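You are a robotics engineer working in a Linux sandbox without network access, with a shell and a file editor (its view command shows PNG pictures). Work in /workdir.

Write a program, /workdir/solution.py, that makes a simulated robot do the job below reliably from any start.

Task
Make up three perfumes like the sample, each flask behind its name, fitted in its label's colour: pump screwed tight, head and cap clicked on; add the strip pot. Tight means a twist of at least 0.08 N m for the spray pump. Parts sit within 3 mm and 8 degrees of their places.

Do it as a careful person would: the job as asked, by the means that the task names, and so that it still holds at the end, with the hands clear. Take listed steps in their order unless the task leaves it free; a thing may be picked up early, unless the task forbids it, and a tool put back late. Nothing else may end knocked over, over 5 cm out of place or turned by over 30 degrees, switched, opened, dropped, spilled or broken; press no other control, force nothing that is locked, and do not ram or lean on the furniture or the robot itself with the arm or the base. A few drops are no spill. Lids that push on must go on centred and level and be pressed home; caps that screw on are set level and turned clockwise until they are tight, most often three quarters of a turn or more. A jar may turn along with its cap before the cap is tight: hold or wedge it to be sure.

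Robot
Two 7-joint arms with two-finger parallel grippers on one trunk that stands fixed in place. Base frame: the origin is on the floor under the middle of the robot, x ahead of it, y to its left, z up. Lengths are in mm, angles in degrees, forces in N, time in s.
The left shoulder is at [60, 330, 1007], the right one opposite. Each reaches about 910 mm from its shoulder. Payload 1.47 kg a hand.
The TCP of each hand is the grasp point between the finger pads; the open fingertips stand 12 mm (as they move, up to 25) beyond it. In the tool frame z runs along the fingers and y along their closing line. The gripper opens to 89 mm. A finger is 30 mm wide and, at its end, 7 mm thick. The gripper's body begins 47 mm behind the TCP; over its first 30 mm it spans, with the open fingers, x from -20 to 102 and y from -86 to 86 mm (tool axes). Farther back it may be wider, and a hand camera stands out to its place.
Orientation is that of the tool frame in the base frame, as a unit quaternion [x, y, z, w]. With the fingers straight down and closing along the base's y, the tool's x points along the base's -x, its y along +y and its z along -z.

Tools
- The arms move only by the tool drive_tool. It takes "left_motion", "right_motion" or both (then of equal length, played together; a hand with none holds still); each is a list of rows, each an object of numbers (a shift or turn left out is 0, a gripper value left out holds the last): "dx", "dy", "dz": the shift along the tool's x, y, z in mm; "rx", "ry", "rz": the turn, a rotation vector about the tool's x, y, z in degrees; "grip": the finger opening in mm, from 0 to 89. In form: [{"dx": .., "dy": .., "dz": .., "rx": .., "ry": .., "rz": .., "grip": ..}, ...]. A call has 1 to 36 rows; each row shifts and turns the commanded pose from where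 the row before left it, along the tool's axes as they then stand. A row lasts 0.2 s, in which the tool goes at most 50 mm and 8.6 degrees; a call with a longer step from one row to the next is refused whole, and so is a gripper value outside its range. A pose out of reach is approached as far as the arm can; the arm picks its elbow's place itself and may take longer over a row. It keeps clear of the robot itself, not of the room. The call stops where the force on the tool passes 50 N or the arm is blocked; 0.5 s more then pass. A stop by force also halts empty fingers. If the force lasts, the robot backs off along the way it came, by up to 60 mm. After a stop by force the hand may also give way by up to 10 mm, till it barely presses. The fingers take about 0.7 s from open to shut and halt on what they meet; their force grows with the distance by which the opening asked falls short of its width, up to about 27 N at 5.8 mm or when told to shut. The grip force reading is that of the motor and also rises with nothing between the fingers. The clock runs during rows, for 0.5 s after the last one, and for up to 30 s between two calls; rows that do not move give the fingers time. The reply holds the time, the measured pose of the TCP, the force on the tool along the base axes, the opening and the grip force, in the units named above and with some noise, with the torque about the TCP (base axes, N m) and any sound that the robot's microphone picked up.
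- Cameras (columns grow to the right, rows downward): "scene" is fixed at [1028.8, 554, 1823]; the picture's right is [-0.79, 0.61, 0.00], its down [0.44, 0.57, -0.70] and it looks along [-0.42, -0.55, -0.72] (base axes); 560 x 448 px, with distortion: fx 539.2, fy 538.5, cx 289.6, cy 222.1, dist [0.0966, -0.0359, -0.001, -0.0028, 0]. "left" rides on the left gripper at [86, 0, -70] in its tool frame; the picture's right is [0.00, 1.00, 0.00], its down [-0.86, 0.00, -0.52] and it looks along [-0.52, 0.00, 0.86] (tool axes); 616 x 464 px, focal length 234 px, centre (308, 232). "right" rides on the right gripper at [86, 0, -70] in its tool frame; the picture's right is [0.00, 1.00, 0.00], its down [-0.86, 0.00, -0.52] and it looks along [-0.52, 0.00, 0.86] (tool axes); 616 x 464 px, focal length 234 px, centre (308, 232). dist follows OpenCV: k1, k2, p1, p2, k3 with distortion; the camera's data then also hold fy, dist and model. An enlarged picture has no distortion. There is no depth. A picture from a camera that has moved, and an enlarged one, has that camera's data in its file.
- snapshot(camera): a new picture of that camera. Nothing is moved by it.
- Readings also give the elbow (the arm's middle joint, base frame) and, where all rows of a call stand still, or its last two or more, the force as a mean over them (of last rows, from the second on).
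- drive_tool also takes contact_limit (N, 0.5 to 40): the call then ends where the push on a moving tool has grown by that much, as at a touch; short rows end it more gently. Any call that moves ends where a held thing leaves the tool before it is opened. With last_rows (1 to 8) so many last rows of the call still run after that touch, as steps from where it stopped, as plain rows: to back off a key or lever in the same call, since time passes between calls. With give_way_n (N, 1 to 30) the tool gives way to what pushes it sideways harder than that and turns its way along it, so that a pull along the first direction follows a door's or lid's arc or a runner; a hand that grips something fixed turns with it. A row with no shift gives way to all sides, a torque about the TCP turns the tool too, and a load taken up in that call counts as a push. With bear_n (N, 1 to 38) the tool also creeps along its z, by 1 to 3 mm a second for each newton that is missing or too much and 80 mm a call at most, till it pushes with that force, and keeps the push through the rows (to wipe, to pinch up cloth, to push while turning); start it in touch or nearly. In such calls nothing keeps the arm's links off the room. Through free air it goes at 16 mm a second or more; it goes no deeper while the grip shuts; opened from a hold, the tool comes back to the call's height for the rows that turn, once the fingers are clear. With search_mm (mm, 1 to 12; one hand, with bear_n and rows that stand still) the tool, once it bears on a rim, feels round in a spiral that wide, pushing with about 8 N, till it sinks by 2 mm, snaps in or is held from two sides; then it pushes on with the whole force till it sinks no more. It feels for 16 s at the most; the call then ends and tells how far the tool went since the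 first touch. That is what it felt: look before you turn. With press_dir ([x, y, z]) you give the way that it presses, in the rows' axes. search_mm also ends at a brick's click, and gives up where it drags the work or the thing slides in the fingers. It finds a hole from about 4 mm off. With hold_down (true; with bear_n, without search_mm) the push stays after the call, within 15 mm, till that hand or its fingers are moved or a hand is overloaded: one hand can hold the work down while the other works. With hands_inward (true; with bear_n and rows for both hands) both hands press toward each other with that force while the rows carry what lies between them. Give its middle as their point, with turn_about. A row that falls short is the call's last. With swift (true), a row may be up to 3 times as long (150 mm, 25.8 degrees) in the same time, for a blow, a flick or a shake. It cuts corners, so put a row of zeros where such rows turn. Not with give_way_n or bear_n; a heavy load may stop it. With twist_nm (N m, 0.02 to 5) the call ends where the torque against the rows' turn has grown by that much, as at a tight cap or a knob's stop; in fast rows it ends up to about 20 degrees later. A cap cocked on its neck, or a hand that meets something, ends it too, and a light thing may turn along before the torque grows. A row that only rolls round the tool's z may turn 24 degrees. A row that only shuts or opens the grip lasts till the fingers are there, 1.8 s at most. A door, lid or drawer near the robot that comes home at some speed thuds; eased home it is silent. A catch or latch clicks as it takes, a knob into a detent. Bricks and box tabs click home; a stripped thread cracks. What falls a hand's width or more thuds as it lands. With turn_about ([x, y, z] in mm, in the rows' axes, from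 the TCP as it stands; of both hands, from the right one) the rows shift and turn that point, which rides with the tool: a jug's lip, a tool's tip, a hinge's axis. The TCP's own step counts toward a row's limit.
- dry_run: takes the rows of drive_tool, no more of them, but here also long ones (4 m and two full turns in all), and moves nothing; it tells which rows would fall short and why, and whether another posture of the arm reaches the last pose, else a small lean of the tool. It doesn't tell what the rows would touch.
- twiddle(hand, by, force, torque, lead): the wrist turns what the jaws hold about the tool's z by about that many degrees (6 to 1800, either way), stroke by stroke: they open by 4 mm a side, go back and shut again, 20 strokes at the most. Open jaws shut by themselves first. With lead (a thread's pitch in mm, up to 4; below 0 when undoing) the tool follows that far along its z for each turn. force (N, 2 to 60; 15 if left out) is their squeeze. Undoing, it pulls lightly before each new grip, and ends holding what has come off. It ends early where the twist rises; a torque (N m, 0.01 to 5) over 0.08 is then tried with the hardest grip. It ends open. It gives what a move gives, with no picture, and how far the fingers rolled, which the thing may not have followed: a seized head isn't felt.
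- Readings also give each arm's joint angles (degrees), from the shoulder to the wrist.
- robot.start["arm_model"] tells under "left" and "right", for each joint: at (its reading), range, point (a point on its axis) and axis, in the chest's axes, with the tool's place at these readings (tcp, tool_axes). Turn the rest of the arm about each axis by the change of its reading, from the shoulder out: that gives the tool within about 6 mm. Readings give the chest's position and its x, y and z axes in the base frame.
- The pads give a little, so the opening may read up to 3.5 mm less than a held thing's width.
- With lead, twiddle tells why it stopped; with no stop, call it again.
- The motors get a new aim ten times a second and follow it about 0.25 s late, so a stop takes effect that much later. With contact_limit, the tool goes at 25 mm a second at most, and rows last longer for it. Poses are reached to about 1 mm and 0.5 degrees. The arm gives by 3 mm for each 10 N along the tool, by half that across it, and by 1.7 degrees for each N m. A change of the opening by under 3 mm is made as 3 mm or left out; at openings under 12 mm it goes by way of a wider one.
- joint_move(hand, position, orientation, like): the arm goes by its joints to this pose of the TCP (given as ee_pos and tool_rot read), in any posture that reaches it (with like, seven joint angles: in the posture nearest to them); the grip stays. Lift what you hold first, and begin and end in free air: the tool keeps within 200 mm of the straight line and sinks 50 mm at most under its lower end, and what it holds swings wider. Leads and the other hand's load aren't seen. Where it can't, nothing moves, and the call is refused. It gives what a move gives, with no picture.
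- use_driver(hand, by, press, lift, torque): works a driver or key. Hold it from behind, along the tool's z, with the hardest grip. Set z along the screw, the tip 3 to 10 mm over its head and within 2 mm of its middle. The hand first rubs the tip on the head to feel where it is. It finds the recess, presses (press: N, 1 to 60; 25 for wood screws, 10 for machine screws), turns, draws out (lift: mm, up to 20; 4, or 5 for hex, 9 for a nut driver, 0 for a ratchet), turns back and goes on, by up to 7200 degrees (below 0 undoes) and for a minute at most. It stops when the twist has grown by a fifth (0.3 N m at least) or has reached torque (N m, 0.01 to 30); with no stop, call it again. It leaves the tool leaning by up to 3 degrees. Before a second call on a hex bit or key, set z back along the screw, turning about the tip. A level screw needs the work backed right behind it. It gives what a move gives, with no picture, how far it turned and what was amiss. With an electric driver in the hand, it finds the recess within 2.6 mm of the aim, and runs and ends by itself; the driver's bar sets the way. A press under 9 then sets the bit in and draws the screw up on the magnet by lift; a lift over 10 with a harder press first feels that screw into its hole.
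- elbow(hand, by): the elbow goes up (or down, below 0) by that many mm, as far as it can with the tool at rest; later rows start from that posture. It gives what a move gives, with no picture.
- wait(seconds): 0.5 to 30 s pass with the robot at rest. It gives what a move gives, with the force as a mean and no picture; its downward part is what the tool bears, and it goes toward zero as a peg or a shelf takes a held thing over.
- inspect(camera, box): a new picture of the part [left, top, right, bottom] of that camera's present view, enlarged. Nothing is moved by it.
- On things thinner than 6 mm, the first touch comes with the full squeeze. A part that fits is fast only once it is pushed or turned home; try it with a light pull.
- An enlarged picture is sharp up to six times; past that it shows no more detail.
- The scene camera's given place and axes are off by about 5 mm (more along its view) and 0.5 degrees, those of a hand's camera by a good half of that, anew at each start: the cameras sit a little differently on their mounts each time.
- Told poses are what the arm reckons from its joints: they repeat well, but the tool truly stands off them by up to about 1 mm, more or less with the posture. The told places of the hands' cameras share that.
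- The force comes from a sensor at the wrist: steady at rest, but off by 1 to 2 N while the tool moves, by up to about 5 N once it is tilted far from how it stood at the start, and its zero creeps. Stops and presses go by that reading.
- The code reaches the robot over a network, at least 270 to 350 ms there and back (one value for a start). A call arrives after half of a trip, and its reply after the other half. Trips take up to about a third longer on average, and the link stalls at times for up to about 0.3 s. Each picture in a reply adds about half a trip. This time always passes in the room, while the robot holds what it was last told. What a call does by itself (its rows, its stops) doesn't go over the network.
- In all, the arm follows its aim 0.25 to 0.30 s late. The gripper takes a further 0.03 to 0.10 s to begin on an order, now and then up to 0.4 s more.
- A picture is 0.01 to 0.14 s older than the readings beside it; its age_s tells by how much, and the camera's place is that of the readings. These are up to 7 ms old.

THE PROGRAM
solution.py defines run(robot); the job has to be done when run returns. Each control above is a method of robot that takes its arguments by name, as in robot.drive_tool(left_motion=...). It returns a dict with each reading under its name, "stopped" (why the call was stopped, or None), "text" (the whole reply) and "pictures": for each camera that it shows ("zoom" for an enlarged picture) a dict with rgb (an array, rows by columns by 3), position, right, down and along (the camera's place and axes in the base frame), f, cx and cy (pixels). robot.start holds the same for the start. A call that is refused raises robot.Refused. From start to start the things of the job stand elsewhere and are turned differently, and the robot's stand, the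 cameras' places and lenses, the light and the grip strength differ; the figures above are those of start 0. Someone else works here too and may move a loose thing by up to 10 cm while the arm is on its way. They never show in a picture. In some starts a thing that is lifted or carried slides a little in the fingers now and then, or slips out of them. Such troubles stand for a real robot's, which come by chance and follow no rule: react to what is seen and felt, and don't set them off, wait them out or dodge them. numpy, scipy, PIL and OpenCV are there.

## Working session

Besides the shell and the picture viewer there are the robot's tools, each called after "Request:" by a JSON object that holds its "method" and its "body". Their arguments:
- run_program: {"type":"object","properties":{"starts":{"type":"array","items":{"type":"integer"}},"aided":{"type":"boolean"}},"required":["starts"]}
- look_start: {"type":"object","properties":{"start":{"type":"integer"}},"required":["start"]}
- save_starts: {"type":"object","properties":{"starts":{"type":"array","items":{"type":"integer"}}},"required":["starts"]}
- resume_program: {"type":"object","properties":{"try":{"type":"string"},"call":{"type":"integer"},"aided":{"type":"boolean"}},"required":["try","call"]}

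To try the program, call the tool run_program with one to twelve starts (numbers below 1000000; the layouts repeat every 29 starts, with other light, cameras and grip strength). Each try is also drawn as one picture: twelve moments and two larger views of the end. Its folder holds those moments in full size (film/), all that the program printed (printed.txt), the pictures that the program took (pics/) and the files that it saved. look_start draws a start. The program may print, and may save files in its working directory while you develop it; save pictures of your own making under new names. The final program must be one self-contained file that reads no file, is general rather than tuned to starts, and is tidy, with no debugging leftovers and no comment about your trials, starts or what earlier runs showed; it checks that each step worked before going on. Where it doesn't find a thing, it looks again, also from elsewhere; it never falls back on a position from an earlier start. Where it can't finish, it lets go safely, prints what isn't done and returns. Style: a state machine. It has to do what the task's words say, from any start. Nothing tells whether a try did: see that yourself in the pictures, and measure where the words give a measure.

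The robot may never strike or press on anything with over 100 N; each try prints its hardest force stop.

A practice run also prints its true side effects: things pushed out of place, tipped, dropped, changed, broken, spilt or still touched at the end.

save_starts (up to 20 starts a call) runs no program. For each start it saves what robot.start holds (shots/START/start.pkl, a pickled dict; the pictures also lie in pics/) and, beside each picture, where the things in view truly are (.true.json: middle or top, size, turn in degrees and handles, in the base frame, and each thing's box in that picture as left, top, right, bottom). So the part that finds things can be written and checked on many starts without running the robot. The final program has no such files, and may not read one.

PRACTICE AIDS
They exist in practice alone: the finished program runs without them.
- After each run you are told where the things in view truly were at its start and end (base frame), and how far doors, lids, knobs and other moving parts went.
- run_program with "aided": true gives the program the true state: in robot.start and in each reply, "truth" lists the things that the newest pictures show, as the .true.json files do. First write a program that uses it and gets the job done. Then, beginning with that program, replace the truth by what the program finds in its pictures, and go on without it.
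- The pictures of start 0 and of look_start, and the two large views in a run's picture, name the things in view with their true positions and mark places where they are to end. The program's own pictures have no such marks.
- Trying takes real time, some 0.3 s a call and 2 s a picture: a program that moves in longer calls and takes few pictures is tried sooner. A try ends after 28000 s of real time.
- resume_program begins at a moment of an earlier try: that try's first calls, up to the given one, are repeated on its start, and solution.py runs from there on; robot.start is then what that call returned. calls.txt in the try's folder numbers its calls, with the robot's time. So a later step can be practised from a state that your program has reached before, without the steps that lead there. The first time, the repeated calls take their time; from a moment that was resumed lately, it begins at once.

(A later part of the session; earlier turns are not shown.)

View /workdir/v/m.png

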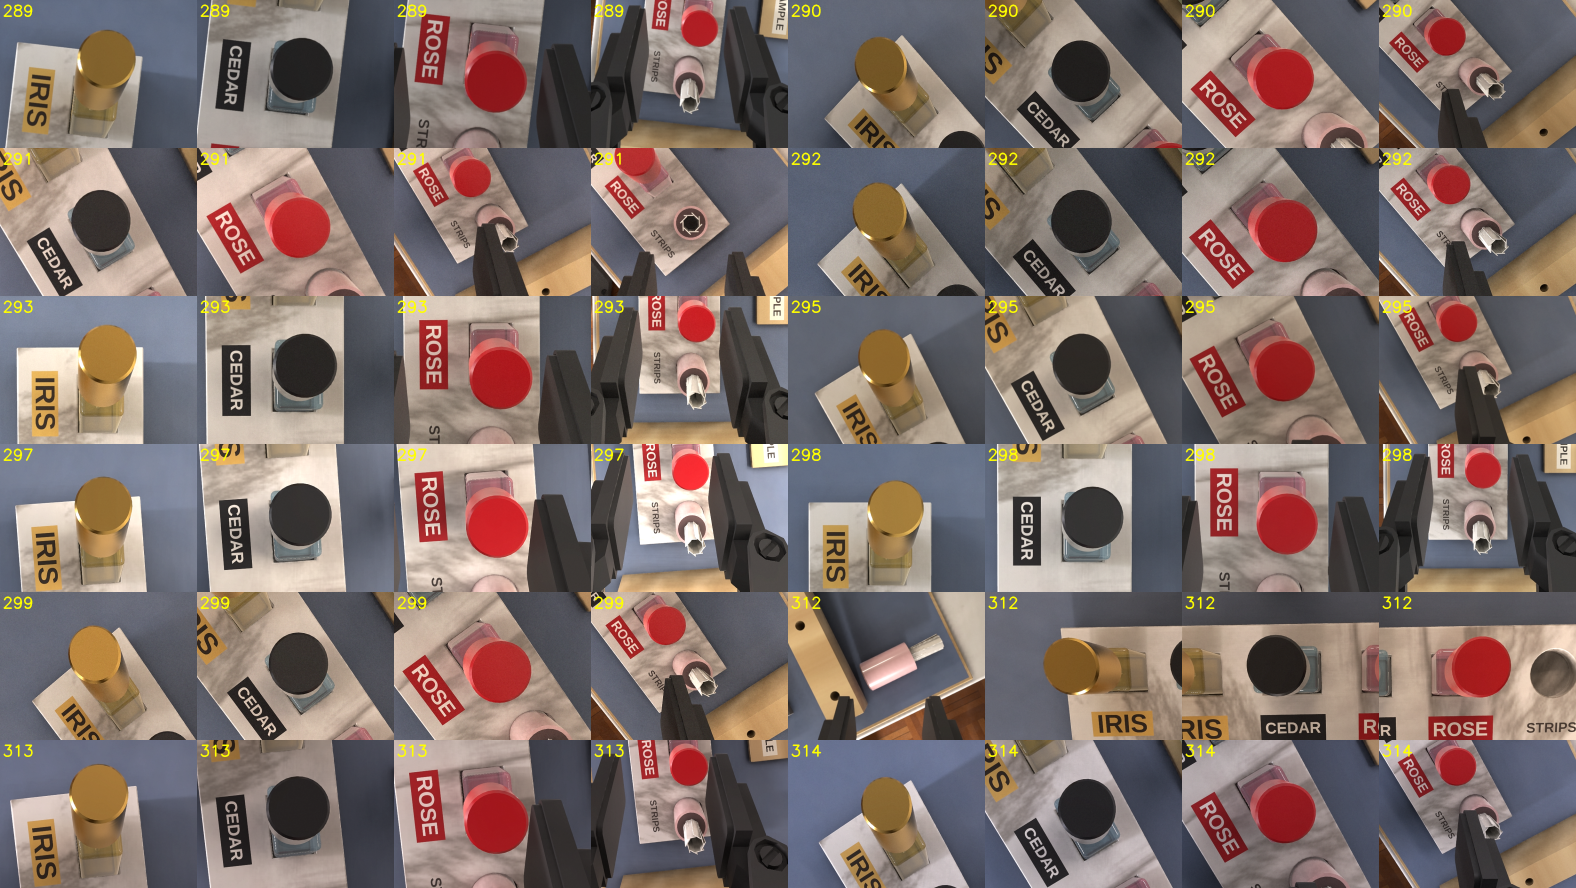

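```bash
cd /workdir/dev; cat p0_base.py p1_arm.py
```

```text
"""Makes up three perfumes on the marble stand and adds the strip pot.

Lengths are in mm, angles in degrees, forces in N, all in the robot's base frame.
"""
import itertools
import math
from dataclasses import dataclass, field, replace
from enum import Enum, auto
from functools import cached_property, lru_cache

import cv2
import numpy as np
from scipy.optimize import least_squares
from scipy.spatial.transform import Rotation

# ---------------------------------------------------------------- geometry

X, Y, Z = np.eye(3)
FINGERS_DOWN = np.diag([1.0, -1.0, -1.0])


def vec(*values):
    return np.array(values, float)


def unit(v):
    return v / np.maximum(np.linalg.norm(v, axis=-1, keepdims=True), 1e-9)


def dot(a, b):
    return (a * b).sum(-1)


def angle_between(a, b):
    return np.degrees(np.arccos(np.clip(dot(a, b), -1, 1)))


def rot(v):
    """Rotation matrix (or matrices) of a rotation vector in degrees."""
    return Rotation.from_rotvec(np.asarray(v, float), degrees=True).as_matrix()


def rotvec(R):
    return Rotation.from_matrix(R).as_rotvec(degrees=True)


def wrap(angle):
    return (angle + 180.0) % 360.0 - 180.0


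def heading(v):
    return math.degrees(math.atan2(v[1], v[0]))


def tool_axes(yaw, lean):
    """Tool axes with the camera side toward yaw and the fingers leaning that way."""
    return rot(Z * yaw) @ rot(-Y * lean) @ FINGERS_DOWN


def swing_twist(R):
    """Splits tool axes into a swing away from straight down and a yaw."""
    axis = np.cross(-Z, R[:, 2])
    swing = unit(axis) * math.degrees(math.atan2(np.linalg.norm(axis), -R[2, 2]))
    return swing, heading(rot(-swing) @ R[:, 0])


@dataclass
class Pose:
    p: np.ndarray
    R: np.ndarray = field(default_factory=lambda: np.eye(3))

    def __matmul__(self, other):
        return Pose(self.p + self.R @ other.p, self.R @ other.R)

    def __call__(self, points):
        return np.asarray(points, float) @ self.R.T + self.p

    def inverse(self):
        return Pose(-self.R.T @ self.p, self.R.T)

    def shifted(self, shift):
        return Pose(self.p + shift, self.R)

    def turn_to(self, other):
        return np.linalg.norm(rotvec(self.R.T @ other.R))


def upright(p, yaw=0.0):
    return Pose(np.array(p, float), rot(Z * yaw))


def softened(errors, scale):
    """Errors whose squares grow only slowly beyond scale, so that outliers count for little."""
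    return np.sign(errors) * scale * np.sqrt(np.log1p((errors / scale) ** 2))


def corners_of(box):
    """The eight corners of a box given by its low and high corner."""
    return np.array(list(itertools.product(*np.transpose(box))), float)


def best_first(options):
    """Of (cost, option) pairs, the options that can be done, the cheapest first."""
    return [option for cost, option in sorted(options, key=lambda pair: pair[0]) if np.isfinite(cost)]


class Trouble(Exception):
    """A step did not go as planned."""


# ---------------------------------------------------------------- the arms

CAMERA = Pose(vec(86, 0, -70), np.array([[0, -0.856, -0.517], [1, 0, 0], [0, -0.517, 0.856]]))
SHOULDERS = {"left": vec(60, 330, 1007), "right": vec(60, -330, 1007)}
UPPER_ARM, FOREARM, WRIST_OFFSET, HAND_LENGTH = 297.7, 351.2, 76.0, 247.0
OPEN, SEATING_FORCE = 88.0, 9.0
EASY_JOINTS = [0, 20, 0, 100, 0, 80, 0]


def fingertip(opening):
    """How far the fingertips stand beyond the TCP; they swing on 55 mm links."""
    return math.sqrt(55.0 ** 2 - (opening / 2 - 9.0) ** 2) - 29.9


def hand_boxes(opening):
    """The fingers, the knuckles and the body of the hand as boxes in the tool frame."""
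    half, tip = opening / 2, fingertip(opening)

    def pair(*boxes):
        return [np.array(box, float) * (1, side, 1) for box in boxes for side in (1, -1)]

    fingers = pair(((-15.5, half, tip - 10), (15.5, half + 7, tip)),
                   ((-15.5, half, tip - 44), (15.5, half + 13, tip - 10)))
    knuckles = pair(((-16, half - 4, tip - 56), (16, half + 22, tip - 44)),
                    ((-16, half - 12, tip - 66), (16, half + 38, tip - 54)),
                    ((-10, 40, tip - 100), (10, max(half + 44, 60), tip - 64)))
    body = np.array([((-24, -52, -75), (24, 52, -47)), ((-64, -20, -122), (-38, 20, -76)),
                     ((38, -17, -100), (107, 17, -58)), ((-38, -52, -190), (38, 52, -75)),
                     ((-55, -55, -300), (55, 55, -190))], float)
    return fingers, knuckles, list(body)


@lru_cache(maxsize=None)
def hand_points(opening):
    """Points on the fingers' edges, and on the surface of the rest of the hand."""
    def sampled(boxes, spacing, faces):
        points = []
        for low, high in boxes:
            axes = [np.linspace(a, b, math.ceil(abs(b - a) / spacing) + 1) for a, b in zip(low, high)]
            grid = np.array(list(itertools.product(*axes)))
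            points.append(grid[((grid == low) | (grid == high)).sum(1) >= faces])
        return np.vstack(points).astype(np.float32)

    fingers, knuckles, body = hand_boxes(opening)
    rest = [sampled(knuckles, 13, 2), sampled(body[:3], 13, 1), sampled(body[3:], 24, 1)]
    return sampled(fingers, 6, 2), np.vstack(rest)


class Arm:
    """One arm with its gripper and camera."""

    def __init__(self, robot, name, readings):
        self.robot, self.name, self.readings = robot, name, readings
        self.shoulder = SHOULDERS[name]
        self.side = np.sign(self.shoulder[1])
        self.mount, self.white = np.zeros(6), np.full(3, 170.0)
        self.bias, self.clicked = np.zeros(3), False
        self.wall_y, self.bumps = -np.inf, []
        self.aim = self.pose
        model = robot.start["arm_model"][name]
        self.roll_sign = -np.sign(np.dot(model["axis"][6], np.array(model["tool_axes"])[2]))

    def read(self, what):
        return np.array(self.readings[f"{self.name}_{what}"], float)

    @property
    def pose(self):
        return Pose(self.read("ee_pos"), Rotation.from_quat(self.read("tool_rot")).as_matrix())

    @property
    def opening(self):
        return float(self.read("opening"))

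    # -- what the arm can do

    @property
    def wound(self):
        """Whether the shoulder's joints have turned far against each other, toward their ends."""
        joints = self.read("joint angles")
        return abs(joints[2]) > 60 or joints[1] < -55

    def bearing(self, pose):
        """Direction from the shoulder to the wrist."""
        return heading(pose.p - HAND_LENGTH * pose.R[:, 2] - self.shoulder)

    def roll(self, pose):
        """How far the camera side is turned from the arm's own direction."""
        return wrap(swing_twist(pose.R)[1] - self.bearing(pose))

    def strain(self, p, R):
        """For TCP poses, a cost that grows toward the end of the reach and the wrist's limits."""
        along = R[..., 2]
        flange = p - HAND_LENGTH * along - self.shoulder
        forearm = unit(flange)
        for _ in range(3):
            aside = unit(forearm - dot(forearm, along)[..., None] * along)
            line = flange - WRIST_OFFSET * aside
            span, level = np.linalg.norm(line, axis=-1), unit(np.cross(Z, line))
            cosine = (span ** 2 + FOREARM ** 2 - UPPER_ARM ** 2) / (2 * span * FOREARM)
            dip = np.arccos(np.minimum(cosine, 1.0))[..., None] + math.radians(12.7)
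            forearm = np.cos(dip) * unit(line) + np.sin(dip) * np.cross(level, unit(line))
        slack = UPPER_ARM + FOREARM - span
        swivel = abs(np.degrees(np.arctan2(dot(along, level), dot(along, np.cross(level, forearm)))))
        bend, roll = angle_between(forearm, along), angle_between(aside, R[..., 0])
        excess = ((45 - slack) / 12, (28 - bend) / 12, (swivel - 60) / 30, (roll - 90) / 40)
        cost = sum(np.maximum(e, 0) ** 2 for e in excess)
        beyond = (slack < 10) | (span < 250) | (roll > 155) | (swivel > 140)
        return np.where(beyond | self.barred(p, self.shoulder + flange, bend), np.inf, cost)

    def barred(self, p, wrist, bend):
        """Whether the arm would come near the wall, lie flat over the table, or touch where it has touched before."""
        barred = (np.minimum(p[..., 1] - 40, wrist[..., 1]) < self.wall_y + 95) | (bend < 35) & (wrist[..., 2] < 945)
        for bump in self.bumps:
            barred |= np.linalg.norm(wrist - bump, axis=-1) < 60
        return barred

    # -- paths

    def between(self, a, b, step, turn=8.4, roll=None):
        """Poses from a to b, turning the way that the last joint allows."""
        (swing_a, yaw_a), (swing_b, _) = swing_twist(a.R), swing_twist(b.R)
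        roll_a = self.roll(a) if roll is None else roll + wrap(self.roll(a) - roll)
        spin = self.roll(b) - roll_a + wrap(self.bearing(b) - self.bearing(a))
        sweep = math.hypot(spin, np.linalg.norm(swing_b - swing_a)) * 1.05
        count = max(1, math.ceil(np.linalg.norm(b.p - a.p) / step), math.ceil(sweep / turn))
        while True:
            poses = [Pose(a.p + t * (b.p - a.p),
                          rot(swing_a + t * (swing_b - swing_a)) @ tool_axes(yaw_a + t * spin, 0))
                     for t in np.arange(count + 1) / count]
            if all(np.linalg.norm(rotvec(u.R.T @ v.R)) <= turn for u, v in zip(poses, poses[1:])):
                return poses[1:]
            count += 1

    def route(self, goals, step, turn=8.4):
        """Poses from the present aim through the goals."""
        joints = self.read("joint angles")
        roll = self.roll_sign * (joints[6] + joints[4] * math.cos(math.radians(joints[5])))
        poses = [self.aim]
        for goal in goals:
            poses += self.between(poses[-1], goal, step, turn, roll if len(poses) == 1 else None)
        return poses[1:]

    def rows(self, poses):
        steps = [a.inverse() @ b for a, b in zip([self.aim] + poses, poses)]
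        names = ("dx", "dy", "dz", "rx", "ry", "rz")
        return [dict(zip(names, map(float, np.r_[s.p, rotvec(s.R)]))) for s in steps]

    def can_follow(self, goals):
        rows = self.rows(self.route(goals, step=300.0, turn=30.0))
        try:
            return "every row is in reach" in self.robot.dry_run(**{f"{self.name}_motion": rows})["text"]
        except self.robot.Refused:
            return False

    # -- moving

    def drive(self, rows, **options):
        """Runs the rows and listens for a click; returns why the arm was stopped, if it was."""
        self.readings.update(self.robot.drive_tool(**{f"{self.name}_motion": rows}, **options))
        self.clicked |= any(sound in self.readings["text"] for sound in ("snap", "click"))
        return self.readings["stopped"]

    def follow(self, poses, opening=None, **options):
        """Drives through the poses; returns why the arm was stopped, if it was."""
        for first in range(0, len(poses), 36):
            part = poses[first:first + 36]
            rows = self.rows(part)
            if opening is not None:
                rows[0]["grip"] = float(opening)
            stopped = self.drive(rows, **options)
            if any(words in self.readings["text"] for words in ("leant on", "was blocked", "passed its limit")):
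                self.bumps += [pose(-HAND_LENGTH * Z) for pose in (self.pose, poses[-1])]
                stopped = stopped or "the arm touched something"
            astray = np.linalg.norm(self.pose.p - part[-1].p) > 2.5 or self.pose.turn_to(part[-1]) > 1.2
            self.aim = self.pose if stopped or astray else part[-1]
            if stopped:
                return stopped
        return None

    def go(self, *goals, step=35.0, opening=None):
        """Moves through free air, with a pause at each corner, and checks that the hand got there."""
        poses = []
        for pose in self.route(goals, step):
            poses += [pose] * (1 + any(np.allclose(pose.p, goal.p) for goal in goals[:-1]))
        stopped = self.follow(poses, opening)
        if not stopped and self.aim is not poses[-1] and np.linalg.norm(self.pose.p - goals[-1].p) < 30:
            stopped = self.follow(self.route(goals[-1:], step))
        if stopped:
            raise Trouble(f"the {self.name} hand was stopped: {stopped}")
        if np.linalg.norm(self.pose.p - goals[-1].p) > 4 or self.pose.turn_to(goals[-1]) > 3:
            raise Trouble(f"the {self.name} hand fell short of its goal")

    def swing_to(self, goal):
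        """Goes to the goal by the joints, into an easy posture; tells if it can."""
        place = dict(position=goal.p.tolist(), orientation=Rotation.from_matrix(goal.R).as_quat().tolist())
        try:
            self.readings.update(self.robot.joint_move(hand=self.name, like=EASY_JOINTS, **place))
        except self.robot.Refused:
            return False
        self.aim = self.pose
        note("swing", self.name, self.read("joint angles"), self.pose.p - goal.p)
        return True

    def feel(self, goal, limit, step=2.5):
        """Moves toward the goal till the hand meets something; tells if it did."""
        stopped = self.follow(self.route([goal], step), contact_limit=limit)
        if stopped and "force" not in stopped:
            raise Trouble(f"the {self.name} hand was stopped: {stopped}")
        return bool(stopped)

    def press(self, force, floor):
        """Pushes straight down till that force (after a click, a lighter one) or that height, and eases off.

        The arm gives under load, so each push also takes back the hand's drift to the side.
        Returns the force and the height that it got to.
        """
        line, tare = self.pose, self.read("contact_force")[2]
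        for _ in range(30):
            load, height = self.read("contact_force")[2] - tare, self.pose.p[2]
            if load > (SEATING_FORCE if self.clicked else force) or height < floor:
                break
            aim = Pose(self.aim.p + (line.p - self.pose.p) * (1, 1, 0) - 2.5 * Z, line.R @ self.pose.R.T @ self.aim.R)
            stopped = self.drive(self.rows([aim]))
            self.aim = self.pose if stopped else aim
            if stopped:
                break
        self.go(Pose(vec(*line.p[:2], self.pose.p[2] + 0.3), line.R))
        note("press", load, self.clicked)
        return load, height

    def grip(self, opening):
        self.drive([{"grip": float(opening)}])
        return self.opening

    # -- looking

    def picture(self, centre, zoom):
        """An enlarged picture around a pixel of the camera's view."""
        half = vec(308, 232) / zoom
        centre = np.clip(centre, half, vec(616, 464) - half)
        box = [int(round(v)) for v in np.r_[centre - half, centre + half]]
        reply = self.robot.inspect(camera=self.name, box=box)
        return View(reply["pictures"]["zoom"], self.pose, self.opening, self.mount, self.white)

    def look_at(self, point, radius):
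        """A picture that shows a ball of that radius around the point."""
        q = (self.pose @ CAMERA).inverse()(point)
        zoom = np.clip(q[2] ** 2 / (radius * np.linalg.norm(q)), 1.05, 6)
        return self.picture(vec(308, 232) + 234 * q[:2] / q[2], zoom)


def viewpoint(point, distance, yaw, lean, above=0.0):
    """The TCP pose that shows the point this many degrees above the picture's middle."""
    R = tool_axes(yaw, lean)
    sight = CAMERA.R @ unit(vec(0, -math.tan(math.radians(above)), 1))
    return Pose(point - R @ (CAMERA.p + distance * sight), R)
```

```bash
cd /workdir/dev; cat p5_site.py p6_plan.py
```

```text
# ---------------------------------------------------------------- the work place

class Site:
    """What stands where: the board with its rack, the stand, and the parts."""

    def __init__(self, stand, board):
        self.stand, self.board, self.parts = stand, board, []
        self.corner = np.round(board.p[:2]) - (450, 750)
        self.tops = [frame(corners_of([(*(-vec(*size) / 2), 0), (*(vec(*size) / 2), 0)])[::2] + centre)
                     for frame, centre, size in ((board, 0, BOARD_SIZE), (board, PLINTH, PLINTH_SIZE),
                                                 (stand, 0, STAND_SIZE), (board, RACK, RACK_SIZE))]
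        self.ground = np.full((900, 1500), TABLE_Z, np.float32)
        for top in self.tops:
            self.build(self.ground, top)
        self.clutter = np.full_like(self.ground, TABLE_Z)

    def note_clutter(self, views):
        """Takes all beside and behind the board for tall, unless the views show bare table there."""
        points = plan_points(Pose(vec(*self.corner, TABLE_Z)), *(np.arange(0, n, 3.0) for n in self.ground.shape))
        white = [view.lookup(view.paints["white"] & view.free, view.project(points)) for view in views]
        local = self.board.inverse()(points)
        beside = (local[..., 0] > BOARD_SIZE[0] / 2 + 8) | (abs(local[..., 1]) > BOARD_SIZE[1] / 2 + 8)
        unknown = beside & (np.max(white, 0) < 0.6) & (local[..., 0] > -BOARD_SIZE[0] / 2)
        unknown = cv2.morphologyEx(unknown.astype(np.uint8), cv2.MORPH_OPEN, np.ones((3, 3)))
        unknown = cv2.dilate(unknown, np.ones((7, 7))).repeat(3, 0).repeat(3, 1)
        self.clutter = np.float32(TABLE_Z) + np.float32(110) * unknown

    def build(self, heights, corners):
        """Raises a height map to the top of a convex body."""
        cells = corners[:, :2] - self.corner
        low = np.clip(np.floor(cells.min(0)).astype(int) - 1, 0, np.array(heights.shape) - 2)
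        high = np.maximum(np.ceil(cells.max(0)).astype(int) + 2, low + 1)
        window = heights[low[0]:high[0], low[1]:high[1]]
        body = np.zeros_like(window)
        fill_hull(body, (cells - low)[:, ::-1], corners[:, 2].max())
        np.maximum(window, body, out=window)

    def height(self, heights, points):
        """A height map's values under the points."""
        i = np.clip((points[..., 0] - (self.corner[0] - 0.5)).astype(np.int32), 0, heights.shape[0] - 1)
        j = np.clip((points[..., 1] - (self.corner[1] - 0.5)).astype(np.int32), 0, heights.shape[1] - 1)
        return heights[i, j]

    def burial(self, points):
        """How deep the points lie inside the ground, with the stand's pockets left free."""
        local = self.stand.inverse()(points)[..., None, :2]
        in_pocket = np.linalg.norm(local - np.array(POCKETS + [POT_POCKET])[:, :2], axis=-1).min(-1) < 22
        return self.height(self.ground, points) - POCKET_DEPTH * in_pocket - points[..., 2]

    # -- finding parts

    def stances(self, part):
        """The ways that a part can rest: its axes, its middle's height, and the turn that repeats it."""
        half = part.shape.half
        if not part.shape.round:
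            return [(np.eye(3), half[2], 180), (LYING, half[0], 180), (rot(X * 90), half[1], 180)]
        return [(np.eye(3), half[2], 1), (LYING, half[0], 180 if part.kind in ("head", "cap") else 360)]

    def candidates(self, part, views):
        """Rough poses (with their likeness) on and around the board, best first."""
        radius, found = part.shape.half[0], []
        step = max(2.0, radius / 4.5)
        grid = plan_points(self.board.shifted(-BOARD_Z * Z), np.arange(-160, 260, step), np.arange(-470, 470, step))
        ground = self.height(self.ground, grid)
        for axes, lift, period in self.stances(part):
            points = grid + Z * (ground + lift)[..., None]
            pixels = [view.project(points) for view in views]
            seen = np.array([view.shows(p, points[..., 2] + 8) for view, p in zip(views, pixels)])
            paint = np.array([cv2.blur(view.lookup(view.paints[part.paint], p), (7, 7))
                              for view, p in zip(views, pixels)])
            likely = (np.minimum(paint, 0.5) * seen).sum(0) > 0.3 * np.maximum(seen.sum(0), 1)
            if part.kind == "pump":
                likely &= (ground > RACK_Z - 5) == (period == 1)
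            points = points[likely]
            tiles = np.unique(np.floor(points[:, :2] / 45), axis=0, return_inverse=True)[1].ravel()
            for tile in range(tiles.max(initial=-1) + 1):
                spots = points[tiles == tile]
                middle = spots.mean(0)
                poses = [Pose(middle, rot(Z * yaw) @ axes) for yaw in range(0, period, 15)]
                scores = np.array([part.likeness(views, pose, spots - middle, 2.5) for pose in poses])
                k, n = np.unravel_index(scores.argmax(), scores.shape)
                found.append((scores[k, n], Pose(spots[n], poses[k].R)))
        return sorted(found, key=lambda item: -item[0])

    def settle(self, part, views, pose):
        """The exact pose and likeness of a part that rests near this pose."""
        if abs(pose.R[2, 2]) < 0.7 or not part.shape.round:
            shifts = plan_points(Pose(np.zeros(3)), *[np.arange(-4.5, 5, 1.5)] * 2).reshape(-1, 3)
            poses = [Pose(pose.p, rot(Z * yaw) @ pose.R) for yaw in range(-16, 17, 4)]
            scores = np.array([part.likeness(views, p, shifts, 1.5) for p in poses])
            k, n = np.unravel_index(scores.argmax(), scores.shape)
            pose = poses[k].shifted(shifts[n])
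        pose = part.fitted(views, pose, vec(8, 8, 0.2, 0.2, 0.2, 10), (3, 2, 1))
        return part.likeness(views, pose)[0], pose

    def stance_at(self, part, views, pose):
        """Of this pose and the other ways to rest at its place, the one whose outline fits most sharply."""
        foot = vec(*pose.p[:2], self.height(self.ground, pose.p))
        others = [Pose(foot + Z * lift, rot(Z * yaw) @ axes)
                  for axes, lift, period in self.stances(part) for yaw in range(0, period, 30)]
        poses = [self.settle(part, views, rough)[1] for rough in [pose] + others]
        return max(poses, key=lambda exact: part.likeness(views, exact, slack=0.4)[0])

    def leaning(self, part, views, point):
        """The likeness and the exact pose of a part near this point, however it is tilted."""
        shape, paint = part.shape, 0
        shifts = np.array(list(itertools.product(range(-8, 9), repeat=3))) * max(2.0, shape.half[0] / 4.5)
        for view in views:
            blurred = cv2.blur(view.paints[part.paint], (round(2.5 * shape.half.max() * view.scale(point)),) * 2)
            paint = paint + view.lookup(blurred, view.project(point + shifts))
        shifts, found = shifts[np.argsort(-paint)[:300]], []
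        ends = np.outer((shape.corners[:, 2].min(), shape.corners[:, 2].max()), Z)
        for tilt, spin in itertools.product(range(0, 181, 15), (0,) if shape.round else (0, 45, 90)):
            for yaw in np.linspace(0, 360, max(round(24 * math.sin(math.radians(tilt))), 1), endpoint=False):
                pose = Pose(point, rot(Z * yaw) @ rot(Y * tilt) @ rot(Z * spin))
                scores = part.likeness(views, pose, shifts, 2.0)
                scores *= self.burial(pose(ends)[:, None] + shifts).max(0) < 8
                found.append((-scores.max(), pose.shifted(shifts[scores.argmax()])))
        poses = [part.fitted(views, pose, vec(6, 6, 6, 12, 12, 12), (3, 2, 1)) for pose in best_first(found)[:10]]
        pose = best_first([(max(*self.burial(exact(ends)), 2) / 30 - part.likeness(views, exact, slack=0.6)[0], exact)
                           for pose in poses for exact in (pose, pose @ END_FOR_END)])[0]
        return part.likeness(views, pose)[0], pose

    def astray(self, point):
        """How unlikely a place is for a part, by its distance from the board."""
        outside = abs(self.board.inverse()(point)[:2]) - vec(*BOARD_SIZE) / 2
        return np.clip(outside.max() / 300, 0, 0.25)

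    def search(self, parts, views, wanted=()):
        """Gives each part its best place that no other has, or None. For wanted ones a faint likeness will do."""
        for view in views:
            view.hide_behind(self.tops)
        offers = []
        for part in parts:
            rough = [(score, pose) for score, pose in self.candidates(part, views)
                     if all(np.linalg.norm(pose.p - decoy) > 12 for decoy in part.decoys)]
            poses = [pose for score, pose in rough[:6] if score > 0.7 * rough[0][0]]
            offers += [(*self.settle(part, views, pose), part) for pose in part.hints + poses]
            part.pose = None
        for score, pose, part in sorted(offers, key=lambda offer: self.astray(offer[1].p) - offer[0]):
            taken = any(np.linalg.norm(other.pose.p - pose.p) < 0.8 * (other.shape.half[0] + part.shape.half[0])
                        for other in self.parts if other.pose and (other.paint != part.paint or not other.hints))
            if score > (0.36 if part in wanted else 0.5) and not taken and part.pose is None:
                part.pose = pose
        for part in parts:
            if part.pose is None:
                part.decoys = []
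        note("offers", [(part.name, round(score, 2), pose.p.round().tolist(), round(pose.R[2, 2], 1), pose is part.pose) for score, pose, part in offers])


# ---------------------------------------------------------------- planning

FINGER_PLAY = 4.0
NO_POINTS = np.zeros((0, 3))


@dataclass
class Grasps:
    """Ways to hold a part with the same tool axes (in the part's frame): TCP places and their costs."""
    R: np.ndarray
    width: float
    places: np.ndarray
    costs: np.ndarray


@lru_cache(maxsize=None)
def grasps_of(kind, least_share=0.5):
    """All the ways to hold a kind of part with at least that share of its body between the pads."""
    shape, ways = SHAPES[kind], []
    half = shape.half
    for turn, width in [(0, 2 * half[1])] + [(90, 2 * half[0])] * (not shape.round):
        tip = fingertip(width)
        middles = np.array([(x, 0, tip - depth) for x in range(-24, 25, 3) for depth in range(-15, 28, 2)])
        for lean in range(-170, 181, 10):
            R = rot(Z * turn) @ tool_axes(0, lean)
            line = middles[:, None] + np.linspace(-half[2], half[2], 21)[:, None] * R[2]
            on_pad = (abs(line[..., 0]) < 13.5) & (line[..., 2] < tip - 1.5) & (line[..., 2] > tip - 36)
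            share = on_pad.mean(1) * half[2] / min(half[2], 11.0)
            offset = np.hypot(middles[:, 0], middles[:, 2] - (tip - 8))
            good = (share > least_share) & (abs(middles[:, 0]) < 27 - 20 * least_share)
            good &= middles[:, 2] + (shape.corners @ R)[:, 2].min() > -27
            costs = np.interp(share, (0, 0.5, 1), (25, 2.5, 0)) + 0.04 * abs(middles[:, 0]) + 0.03 * offset + turn / 360
            if good.any():
                ways.append(Grasps(R, width, -middles[good] @ R.T, costs[good]))
    if kind != "pot":
        # A lying one can also be pinched by its ends; a pump above its tube and stem.
        width, middle, short = {"pump": (17.3, 1.65, 4.4), "flask": (63, 5.5, -5)}.get(kind, (2 * half[2], 0, -5))
        across = np.arange(-15.0, 16, 3)
        places = np.c_[0 * across - fingertip(width) - short, across, 0 * across + middle]
        for side, turn in itertools.product((1, -1), rot(np.outer(range(0, 1 if shape.round else 180, 15), Z))):
            R = turn @ np.array([side * Y, side * Z, X]).T
            ways.append(Grasps(R, width, places @ turn.T, 4 + (across / 9) ** 4))
    return ways


def tube_grasps():
    """Ways to hold a pump by its tube."""
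    heights, depths = np.array(list(itertools.product((-26, -33, -40, -46), (2, 5)))).T
    turns = [tool_axes(0, lean) for lean in range(-170, 181, 10) if abs(lean) > 45]
    return [Grasps(R, 3.0, np.outer(heights, Z) - np.outer(fingertip(3.0) - depths, R[:, 2]), 19.0 - depths)
            for R in turns]


class Room:
    """Height maps of all that a hand has to keep clear of, leaving out one part."""

    def __init__(self, site, without=None):
        self.site = site
        self.heights = site.ground.copy()
        for part in site.parts:
            if part is not without and part.pose is not None:
                for corners in part.bodies:
                    site.build(self.heights, corners)
        self.tight = cv2.dilate(self.heights, cv2.getStructuringElement(cv2.MORPH_ELLIPSE, (5, 5))) + 1.4
        self.wide = cv2.dilate(self.heights, cv2.getStructuringElement(cv2.MORPH_ELLIPSE, (17, 17))) + 4.0
        self.wary = np.maximum(self.wide, site.clutter)

    def depth(self, heights, places, points):
        """For each place of the TCP, how deep the points about it lie under a map."""
        points = points[points[:, 2] + places[:, 2].min() < TABLE_Z + 130]
        spots = places.astype(np.float32)[:, None] + points
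        return (self.site.height(heights, spots) - spots[..., 2]).max(1, initial=-100)

    def risk(self, places, R, opening):
        """For each place of the TCP, a cost of the hand's nearness to things; inf where it hits one."""
        fingers, rest = (points @ R.T.astype(np.float32) for points in hand_points(round(opening)))
        risk = np.where(self.depth(self.tight, places, fingers) > 0, np.inf, 0.0)
        free = np.isfinite(risk)
        if free.any():
            places = places[free]
            risk[free] = (np.where(self.depth(self.tight, places, rest) > 0, np.inf, 0.0)
                          + np.where(self.depth(self.wide, places, rest) > 0, 12.0, 0.0)
                          + np.clip(self.depth(self.wide, places, fingers), 0, 7) * 0.3
                          + np.clip(self.depth(self.wary, places, rest) + 12, 0, 70) * 0.08)
        return risk

    def level(self, poses, opening, load=NO_POINTS):
        """The lowest height of the TCP at which hand and load pass over everything in these poses."""
        points = np.vstack([*hand_points(round(opening)), load])
        return max(pose.p[2] + self.depth(self.wary, pose.p[None], points @ pose.R.T)[0] for pose in poses) + 10


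@dataclass
class Plan:
    """How an arm takes a part from one pose to another; the poses are the part's."""
    cost: float
    arm: Arm
    grasp: Pose
    width: float
    start: Pose
    goal: Pose
    final: bool

    @property
    def opening(self):
        return self.width + 2 * FINGER_PLAY


def equivalents(part, pose):
    """The poses that look the same as this one."""
    if not part.shape.round:
        spins = (0, 180)
    elif abs(pose.R[2, 2]) > 0.7:
        spins = range(0, 360, 15)
    else:
        level = math.degrees(math.atan2(-pose.R[2, 1], -pose.R[2, 0]))
        spins = [level + side + roll for side in (0, 180) for roll in (0, -12, 12, -24, 24)]
    return [pose @ upright(np.zeros(3), spin) for spin in spins]


def access(room, arm, part, pose, ways, lean_cost=0.4):
    """For each set of grasps, the cost of each at this pose and the equivalent pose that gives it."""
    poses, result = equivalents(part, pose), []
    turns = np.array([p.R for p in poses])
    for grasps in ways:
        Rs = turns @ grasps.R
        lean, slant = angle_between(Rs[..., 2], -Z), abs(Rs[:, 2, 1])
        places = pose.p + grasps.places @ turns.transpose(0, 2, 1)
        strain = np.max([arm.strain(places.mean(1) + Z * lift, Rs) for lift in (0, 80)], 0)
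        base = strain + lean_cost * (lean / 30) ** 2 + 10 * slant
        base += sum((Rs * miss).sum((1, 2)) > 2.7 for miss in part.misses)
        base[(lean > 91) | (slant > 0.45)] = np.inf
        costs = np.full(places.shape[:2], np.inf)
        for k in np.argsort(base):
            if base[k] < min(20, costs.min() + 2):
                costs[k] = base[k] + room.risk(places[k], Rs[k], grasps.width + 2 * FINGER_PLAY)
        result.append((costs.min(0), [poses[k] for k in costs.argmin(0)]))
    return result


def combine(arm, ways, picks, puts, final):
    """The best plan for each set of grasps that serves at both ends."""
    plans = []
    for grasps, (pick_costs, starts), (put_costs, goals) in zip(ways, picks, puts):
        costs = grasps.costs + pick_costs + put_costs
        k = costs.argmin()
        if np.isfinite(costs[k]):
            grasp = Pose(grasps.places[k], grasps.R)
            plans.append(Plan(costs[k], arm, grasp, grasps.width, starts[k], goals[k], final))
    return plans


def resting_places(room, part, near, count=3):
    """Poses in which the part can be put down for a while, with room for the hand around it."""
    site, half = room.site, part.shape.half
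    flat = (room.heights < BOARD_Z + 1) & (site.clutter <= TABLE_Z)
    flat &= cv2.morphologyEx(site.ground, cv2.MORPH_GRADIENT, np.ones((3, 3))) == 0
    space = cv2.distanceTransform(flat.astype(np.uint8), cv2.DIST_L2, 3)
    spots = plan_points(site.board, np.arange(-65, 90, 10.0), np.arange(-420, 421, 10.0)).reshape(-1, 3)
    low, high = part.shape.corners[:, 2].min(), part.shape.corners[:, 2].max()
    clear = site.height(space, spots) - math.hypot((high - low) / 2, half[0])
    merit = np.where(clear > 3, np.minimum(clear, 35), -np.inf) - 0.04 * np.linalg.norm(spots - near, axis=1)
    merit -= 0.06 * spots[:, 0] + 12 * (site.height(site.ground, spots) < BOARD_Z - 1)
    poses = []
    for _ in range(count):
        if np.isfinite(merit.max()):
            spot = vec(*spots[merit.argmax(), :2], site.height(site.ground, spots[merit.argmax()]))
            merit[np.linalg.norm(spots - spot, axis=1) < 110] = -np.inf
            for axes, lift, period in site.stances(part):
                if axes[2, 2] < 0.7:
                    lying = [Pose(spot + Z * lift, rot(Z * yaw) @ axes) for yaw in range(0, 360, 30)]
                    poses += [pose.shifted(-pose.R[:, 2] * (high + low) / 2) for pose in lying]
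                elif part.kind != "pump":
                    poses += [upright(spot + Z * lift, yaw) for yaw in range(0, period, 45)]
    # The rack's holes take a pump; on its top, a level hand has room to lay down a head.
    if part.kind == "pump":
        poses += [site.board @ upright(RACK + hole + Z * half[2]) for hole in RACK_HOLES]
    if part.kind == "head":
        poses += [site.board @ Pose(RACK + vec(x, 0, half[0]), rot(Z * yaw) @ LYING)
                  for x in (-82, -34) for yaw in range(0, 360, 30)]
    return [pose for pose in poses if site.height(room.wide, pose.p) < pose.p[2]]


def plan_moves(room, arms, part, target):
    """Plans that bring the part to the target, at once or by way of a resting place; best first."""
    ways = grasps_of(part.kind)
    lean_cost = {"head": 1.5, "cap": 0.8}.get(part.kind, 0.4)
    picks = {arm: access(room, arm, part, part.pose, ways) for arm in arms}
    puts = {arm: access(room, arm, part, target, ways, lean_cost) for arm in arms}
    plans = [plan for arm in arms for plan in combine(arm, ways, picks[arm], puts[arm], True)]
    if min([plan.cost for plan in plans], default=np.inf) > 11:
        for rest in resting_places(room, part, (part.pose.p + target.p) / 2):
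            there = {arm: access(room, arm, part, rest, ways) for arm in arms}
            onward = [plan.cost for arm in arms for plan in combine(arm, ways, there[arm], puts[arm], True)]
            first = [plan for arm in arms for plan in combine(arm, ways, picks[arm], there[arm], False)]
            if onward and first:
                plans.append(min(first, key=lambda plan: plan.cost))
                plans[-1].cost += min(onward) + 1
    return sorted(plans, key=lambda plan: plan.cost)


def plan_aside(room, arms, part, away_from):
    """Plans that move the part to a resting place away from a point; best first."""
    ways, plans = grasps_of(part.kind, 0.1) + (tube_grasps() if part.kind == "pump" else []), []
    if part.kind == "head":
        # A head is about as tall as it is wide, so it can be taken from any side, however it lies.
        part = replace(part, pose=upright(part.pose.p))
    picks = {arm: access(room, arm, part, part.pose, ways) for arm in arms}
    on_end = part.standing and part.kind != "pump"
    for rest in resting_places(room, part, part.pose.p, 4):
        if np.linalg.norm(rest.p - away_from) > 90 and (rest.R[2, 2] > 0.7 or not on_end):
            rest = rest @ END_FOR_END if on_end and part.pose.R[2, 2] < 0 else rest
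            for arm in arms:
                plans += combine(arm, ways, picks[arm], access(room, arm, part, rest, ways), False)
    return sorted(plans, key=lambda plan: plan.cost)


def plan_rest(room, arm, part, held, width):
    """Poses of the hand that put down the part that it holds; best first."""
    grasp = held.inverse()
    ways = [Grasps(grasp.R, width, grasp.p[None], np.zeros(1))]
    options = [access(room, arm, part, rest, ways)[0] for rest in resting_places(room, part, arm.pose.p, 4)]
    return best_first([(costs[0], poses[0] @ grasp) for costs, poses in options])


def around(room, arm, point, hand, opening):
    """A pose of the hand turned clockwise about the vertical through a point, by steps of 15, with costs."""
    poses = [upright(point, -spin) @ hand for spin in range(0, 360, 15)]
    costs = [max(arm.strain(p.p, p.R), arm.strain(p.p + 40 * Z, p.R)) + room.risk(p.p[None], p.R, opening)[0]
             for p in poses]
    return poses, np.array(costs)


def plan_stroke(room, arms, pump):
    """The arm, its first pose and the sweep of a clockwise stroke about the pump's axis; best first."""
    options, width = [], 2 * pump.shape.half[0]
    for arm, lean in itertools.product(arms, (0, 8, 16, 24, 32)):
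        R = tool_axes(0, lean)
        corner = R @ vec(-15.5 if lean else 0, 0, fingertip(width))
        tip = R @ vec(-lean / 5, 0, fingertip(width) - 8)
        place = vec(-tip[0], 0, -corner[2] - pump.shape.half[2] + 2.2)
        poses, costs = around(room, arm, pump.pose.p, Pose(place, R), width + 2 * FINGER_PLAY)
        for first, steps in itertools.product(range(24), (4, 6, 8, 10)):
            worst = np.roll(costs, -first)[:steps + 1].max()
            options.append((worst + lean / 8 - steps / 5, (arm, poses[first], 15 * steps)))
    return best_first(options)


def plan_push(room, arms, top):
    """The arm and the pose in which its shut fingertips touch a level face; best first."""
    options = []
    for arm, lean in itertools.product(arms, (0, 8, 16, 24, 32)):
        R = tool_axes(0, lean)
        poses, costs = around(room, arm, top, Pose(-R @ vec(-13 if lean else 0, 0, fingertip(0)), R), 0)
        options += [(cost + lean / 8 + arm.aim.turn_to(pose) / 180, (arm, pose)) for cost, pose in zip(costs, poses)]
    return best_first(options)


def plan_look(room, arm, point, sight):
    """TCP poses that show the point from about the direction of sight; best first."""
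    inward = unit((arm.shoulder - point) * (1, 1, 0))
    options = []
    for yaw, lean in itertools.product(range(-90, 91, 30), range(0, 51, 10)):
        R = tool_axes(heading(-inward) + yaw, lean)
        for give, distance in itertools.product((0, 0.2, 0.4, 0.7), (225, 290, 350)):
            direction = unit(sight + give * inward)
            right, down, along = -direction @ R @ CAMERA.R
            if abs(right) < 0.7 * along and -0.75 * along < down < 0.1 * along:
                pose = Pose(point + distance * direction - R @ CAMERA.p, R)
                cost = arm.strain(pose.p, R) + 8 * give + 3 * (1 - along) + arm.aim.turn_to(pose) / 90
                ray = point + np.arange(6, 100, 3.0)[:, None] * direction
                cost += 5 * np.any(room.site.height(room.tight, ray) > ray[:, 2]) + distance / 20
                if room.level([pose], arm.opening) < pose.p[2] + 6:
                    options.append((cost, pose))
    return best_first(options)
```

```bash
cd /workdir/dev; sed -n 1,340p p7_job.py
```

```text
# ---------------------------------------------------------------- the job

COLOURS = ("gold", "black", "red")
GLASSES = ("yellow glass", "blue glass", "pink glass")
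# The height of a part's middle over the stand: when it is set on, and when it is home.
HEIGHTS = {"flask": (12, 12), "pump": (51.3, 45.3), "head": (67.5, 62), "cap": (69, 57), "pot": (11, 11)}
THREAD_PITCH, TIGHT_TWIST = 2.0, 0.15
TOUCH, PRESS_IN_GRIP, PRESS_FROM_TOP = 4.0, 13.0, 38.0
OVER_ALL = 868.0
MAX_TRIES, MAX_SCANS = 14, 70


class State(Enum):
    SURVEY = auto()
    SCAN = auto()
    CHOOSE = auto()
    LOOK = auto()
    PLAN = auto()
    PICK = auto()
    CARRY = auto()
    SET = auto()
    RELEASE = auto()
    SCREW = auto()
    PUSH = auto()
    CHECK = auto()
    RECOVER = auto()
    INSPECT = auto()
    FINISH = auto()
    END = auto()


@dataclass(eq=False)
class Step:
    """Bringing one part home. It is set on at entry, ends at seat, and builds on the step before."""
    part: Part
    entry: Pose
    seat: Pose
    before: "Step" = None
    tries: int = 0
    turned: float = 0.0
    fast: bool = False
    done: bool = False

    @property
    def rank(self):
        return list(HEIGHTS).index(self.part.kind)

    @property
    def travel(self):
        return self.entry.p[2] - self.seat.p[2]

    @property
    def distance(self):
        return np.linalg.norm(self.part.pose.p - self.seat.p) if self.part.pose else 0.0

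    @property
    def clicks(self):
        return self.part.kind in ("head", "cap")

    @property
    def below(self):
        """The steps that this one builds on, from the flask up."""
        return self.before.below + [self.before] if self.before else []

    @property
    def ready(self):
        return not self.done and self.tries < MAX_TRIES and all(step.done for step in self.below)

    @property
    def placed(self):
        """Whether the part is at its place, home or not."""
        if self.part.pose is None:
            return False
        off = self.part.pose.p - self.seat.p
        return np.hypot(*off[:2]) < 4 and -3 < off[2] < self.travel + 3 and self.part.pose.R[2, 2] > 0.98

    def finishing(self):
        """The state that follows when the part is at its place."""
        if self.fast or self.part.kind in ("flask", "pot"):
            return State.CHECK
        return State.PUSH if self.clicks else State.SCREW


def read_colours(views, things):
    """Gives each of three things, as lists of faces (points, normal), another of the three colours."""
    shares = np.zeros((3, 3))
    for row, faces in zip(shares, things):
        for view, (points, normal) in itertools.product(views, faces):
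            facing = max(unit(view.camera.p - points.mean(0)) @ normal - 0.15, 0)
            row += [facing * view.lookup(view.paints[colour], view.project(points)).mean() for colour in COLOURS]
        row /= row.sum() + 1e-6
    note("colours", shares.ravel())
    order = max(itertools.permutations(range(3)), key=lambda order: shares[range(3), order].sum())
    return [COLOURS[k] for k in order]


def label_faces(flask):
    points = np.array([(13, y, z) for y in range(-12, 13, 3) for z in range(-12, 13, 3)], float)
    return [(flask.pose(points * (side, 1, 1)), side * flask.pose.R[:, 0]) for side in (1, -1) if flask.pose]


def plate_faces(stand, pocket):
    return [(stand(rectangle(vec(PLATE_X, pocket[1], 0), vec(*PLATE_SIZE) - 4)[0]), Z)]


def raised(pose, level):
    return pose.shifted(Z * max(level - pose.p[2], 0))


class Hands:
    """Both arms at the site. One works at a time, while the other is out of the way."""

    def __init__(self, robot):
        self.robot, self.readings = robot, dict(robot.start)
        self.arms = [Arm(robot, name, self.readings) for name in SHOULDERS]
        self.site = self.arm = self.part = self.held = None
        self.scans = 0

    # -- moving about

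    def load(self):
        """The corners of the held part in the tool frame."""
        return NO_POINTS if self.held is None else self.held(self.part.shape.corners)

    def hover(self, pose, opening):
        """The pose above this one at which the hand and its load are clear of everything."""
        return raised(pose, Room(self.site).level([pose], opening, self.load()))

    def way(self, room, start, goal, openings, load):
        """The corners of a way up, over everything and down to the goal."""
        path = [start] + self.arm.between(start, goal, 12)
        level = max(room.level(path, opening, load) for opening in openings)
        return [raised(start, level), raised(goal, level), goal]

    def reach(self, goal, opening=None):
        """Takes the hand to the goal, if need be by way of a pose nearer the shoulder; tells if it can."""
        arm, ways = self.arm, [[goal]]
        if self.site:
            middle = (arm.aim.p + goal.p) / 2
            inward = unit((arm.shoulder - middle) * (1, 1, 0))
            easy = Pose(vec(*(middle + 90 * inward)[:2], max(middle[2], 960)), tool_axes(heading(-inward), 0))
            room, openings = Room(self.site), {arm.opening, arm.opening if opening is None else opening}
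            direct, there, onward = (self.way(room, a, b, openings, self.load())
                                     for a, b in ((arm.aim, goal), (arm.aim, easy), (easy, goal)))
            ways = [direct, there + onward]
        for corners in ways:
            corners = [b for a, b in zip([arm.aim] + corners, corners)
                       if not np.allclose(a.p, b.p) or a.turn_to(b) > 0.01]
            if not corners or arm.can_follow(corners):
                arm.go(*corners or [goal], opening=opening)
                return True
        return False

    def lift(self):
        """Raises the working hand straight up, clear of everything."""
        self.arm.go(self.hover(self.arm.aim, self.arm.opening), step=15)

    def park(self):
        rest = Pose(vec(340, 470 * self.arm.side, 1080), tool_axes(0, 0))
        if not (np.linalg.norm(self.arm.aim.p - rest.p) < 20 or self.reach(rest) or self.arm.swing_to(rest)):
            raise Trouble(f"the {self.arm.name} hand does not get out of the way")

    def use(self, arm):
        """Makes this the working arm, in a posture that leaves its joints room."""
        if self.arm not in (None, arm):
            self.park()
        self.arm = arm
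        if arm.wound and self.held is None:
            self.park()
            arm.swing_to(Pose(vec(620, 280 * arm.side, 1010), tool_axes(0, 0)))

    def travel(self, arm, goal, opening=None):
        self.use(arm)
        return self.reach(goal, opening)

    def approach(self, arm, poses, opening):
        """Brings the hand above the first of these poses, if it can then go through them all."""
        self.use(arm)
        over = self.hover(poses[0], opening)
        return arm.can_follow([over, *poses]) and self.reach(over, opening)

    # -- looking

    def close_up(self, part, pose):
        """A picture of the part at that pose, without what other parts hide of it."""
        view = self.arm.look_at(pose.p, np.linalg.norm(part.shape.corners, axis=1).max() + 14)
        nearer = [other for other in self.site.parts
                  if other is not part and other.pose and view.scale(other.pose.p) > view.scale(pose.p)]
        view.hide_behind(self.site.tops, [corners for other in nearer for corners in other.bodies])
        return view

    def face(self, point, sight, without=None):
        """Brings a camera to where it sees the point from about that direction; tells if it can."""
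        room = Room(self.site, without)
        for arm in sorted(self.arms, key=lambda arm: np.linalg.norm(arm.shoulder - point) - 60 * (arm is self.arm)):
            if any(self.travel(arm, pose) for pose in plan_look(room, arm, point, sight)[:4]):
                return True
        return False

    def stand_views(self, arm, stand):
        """Views of the stand from five sides."""
        point, views = stand.p + Y * 25 * arm.side, []
        for turn in (0, -45, 45, -85 * arm.side, 85 * arm.side):
            options = []
            for share, lean, above in itertools.product((1, 0.7), (20, 31, 40), (12, 22)):
                yaw = heading(point - arm.shoulder) + turn * share
                poses = (viewpoint(point, distance, yaw, lean, above) for distance in range(190, 300, 5))
                pose = next(pose for pose in poses if pose(hand_points(30)[0])[:, 2].min() > OVER_ALL)
                options.append((arm.strain(pose.p, pose.R) - 10 * share + pose.p[2] / 100, pose))
            if any(self.travel(arm, pose, 30.0) for pose in best_first(options)[:3]):
                views.append(arm.picture((308, 175), 1.33))
        return views

    def survey_views(self, arm, board):
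        """Views of this arm's half of the board, from other places each time."""
        views, shift = [], (self.scans > 1) * 45 * (rot(Z * 137.5 * self.scans) @ X)
        for x, y in ((-60, 130), (-60, 300), (-150, 230), (37, 215)):
            point = board.p + (x, y * arm.side, 0) + shift
            if self.travel(arm, viewpoint(point, 300, 0, 31), OPEN):
                views.append(arm.picture((308, 145 + 50 * (x > 0)), 1.6))
        return views


class Job(Hands):
    """The state machine. Each state is a method that returns the next state."""

    def __init__(self, robot):
        super().__init__(robot)
        self.steps, self.views = [], []
        self.step = self.move = None
        self.inspections = 0

    def run(self):
        state, stuck = State.SURVEY, 0
        while state is not State.END:
            try:
                state, stuck = getattr(self, state.name.lower())(), 0
            except (Trouble, self.robot.Refused) as trouble:
                print(f"{state.name.lower()}: {trouble}")
                stuck += 1
                state = State.RECOVER if stuck < 4 else State.FINISH

    # -- finding things

    def survey(self):
        """Finds the stand, the board and the parts, and calibrates the hands' cameras on the stand."""
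        self.scans += 1
        self.use(self.arms[1])
        former, stand = self.site, self.find_stand(self.arms[0])
        board = former.board if self.steps else stand @ Pose(-STAND)
        stands, views = [], []
        for arm in self.arms:
            close, wide = self.stand_views(arm, stand), self.survey_views(arm, board)
            if len(close) < 2 or len(wide) < 2:
                raise Trouble(f"the {arm.name} camera does not get to the stand")
            arm.mount, seen, agreement = calibrate(close + wide, stand)
            note("calibrated", len(close), len(wide), agreement)
            if agreement < 0.35:
                raise Trouble("the pictures of the stand do not agree")
            arm.white = white_of(close + wide, board)
            for view in wide:
                view.white = arm.white
                view.hide_behind([])
            stands.append(seen)
            views += wide
        stand = upright(np.mean([s.p for s in stands], 0), np.mean([heading(s.R[:, 0]) for s in stands]))
        self.site = Site(stand, find_board(views, board))
        for arm, seen in zip(self.arms, stands):
            arm.bias, arm.wall_y = seen.p - stand.p, self.site.board(WALL)[1]
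        self.site.note_clutter(views)
        if self.steps:
            self.follow_stand(former, views)
        else:
            self.list_steps(views)
        return State.CHOOSE

    def find_stand(self, arm):
        """The stand's rough pose, from as many places above the table as it takes."""
        views = []
        for x, y in ((580, 100), (580, -50), (460, 100), (700, 100), (580, 250)):
            if self.travel(arm, viewpoint(vec(x, y, STAND_Z), 330, 0, 31), OPEN):
                views.append(arm.picture((308, 232), 1.0))
                match, stand = spot_stand(views)
                note("spot", len(views), match, stand.p, heading(stand.R[:, 0]))
                if match > 0.7 - 0.04 * len(views):
                    return stand
        raise Trouble("the stand was not found")

    def list_steps(self, views):
        """Finds the parts, and matches flasks, name plates and fittings by their colour."""
        site = self.site
        flasks = [Part("flask", glass, f"{glass} flask") for glass in GLASSES]
        fittings = [Part(kind, colour, f"{colour} {kind}") for kind in ("pump", "head", "cap") for colour in COLOURS]
        pot = Part("pot", "pink", "strip pot")
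        site.parts = [*flasks, *fittings, pot, Part("sample", "green glass", "sample")]
        site.search(site.parts, views)
        if sum(flask.pose is None for flask in flasks) > 1:
            raise Trouble("the flasks were not found")
        pockets = dict(zip(read_colours(views, [plate_faces(site.stand, pocket) for pocket in POCKETS]), POCKETS))
        stacks = [(pockets[colour], [flask] + [part for part in fittings if part.paint == colour])
                  for flask, colour in zip(flasks, read_colours(views, [label_faces(flask) for flask in flasks]))]
        for pocket, parts in stacks + [(POT_POCKET, [pot])]:
            step = None
            for part in parts:
                step = Step(part, *(site.stand @ upright(pocket + Z * z) for z in HEIGHTS[part.kind]), before=step)
                self.steps.append(step)

    def follow_stand(self, former, views):
        """Carries the steps over from the former site: the stand has been moved, with all that is on it."""
        moved = self.site.stand @ former.stand.inverse()
        placed = [step.part for step in self.steps if step.placed]
        for part in placed:
            part.pose = moved @ part.pose
        for step in self.steps:
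            step.entry, step.seat = moved @ step.entry, moved @ step.seat
            step.part.hints = [moved @ hint for hint in step.part.hints]
        self.site.parts = former.parts
        self.site.search([part for part in former.parts if part not in placed], views)
        note("moved", self.site.stand.p - former.stand.p, heading(moved.R[:, 0]), self.arms[0].bias)

    def scan(self):
        """Checks that the stand has not been moved, and looks anew for all parts that are not at their places."""
        self.scans += 1
        views = []
        for arm in sorted(self.arms, key=lambda arm: arm is not self.arm):
            views += self.survey_views(arm, self.site.board)
        wanted = [step.part for step in self.steps if step.tries or step is self.step]
        self.site.search([step.part for step in self.steps if not step.placed], views, wanted)
        note("scan", [(s.part.name, s.part.pose and (s.part.pose.p.round().tolist(), s.part.standing)) for s in self.steps if not s.placed])
        note("stand", stand_likeness(views, self.site.stand))
        return State.CHOOSE if stand_likeness(views, self.site.stand) > 0.55 else State.SURVEY

    def choose(self):
        """Takes up the next step: flasks, pumps, heads, caps, and then the pot; of each kind, the farthest first."""
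        ready = [step for step in self.steps if step.ready]
        if not ready:
            return State.INSPECT
        self.step = min(ready, key=lambda step: (step.rank, step.tries, -step.distance))
        self.step.tries += 1
```

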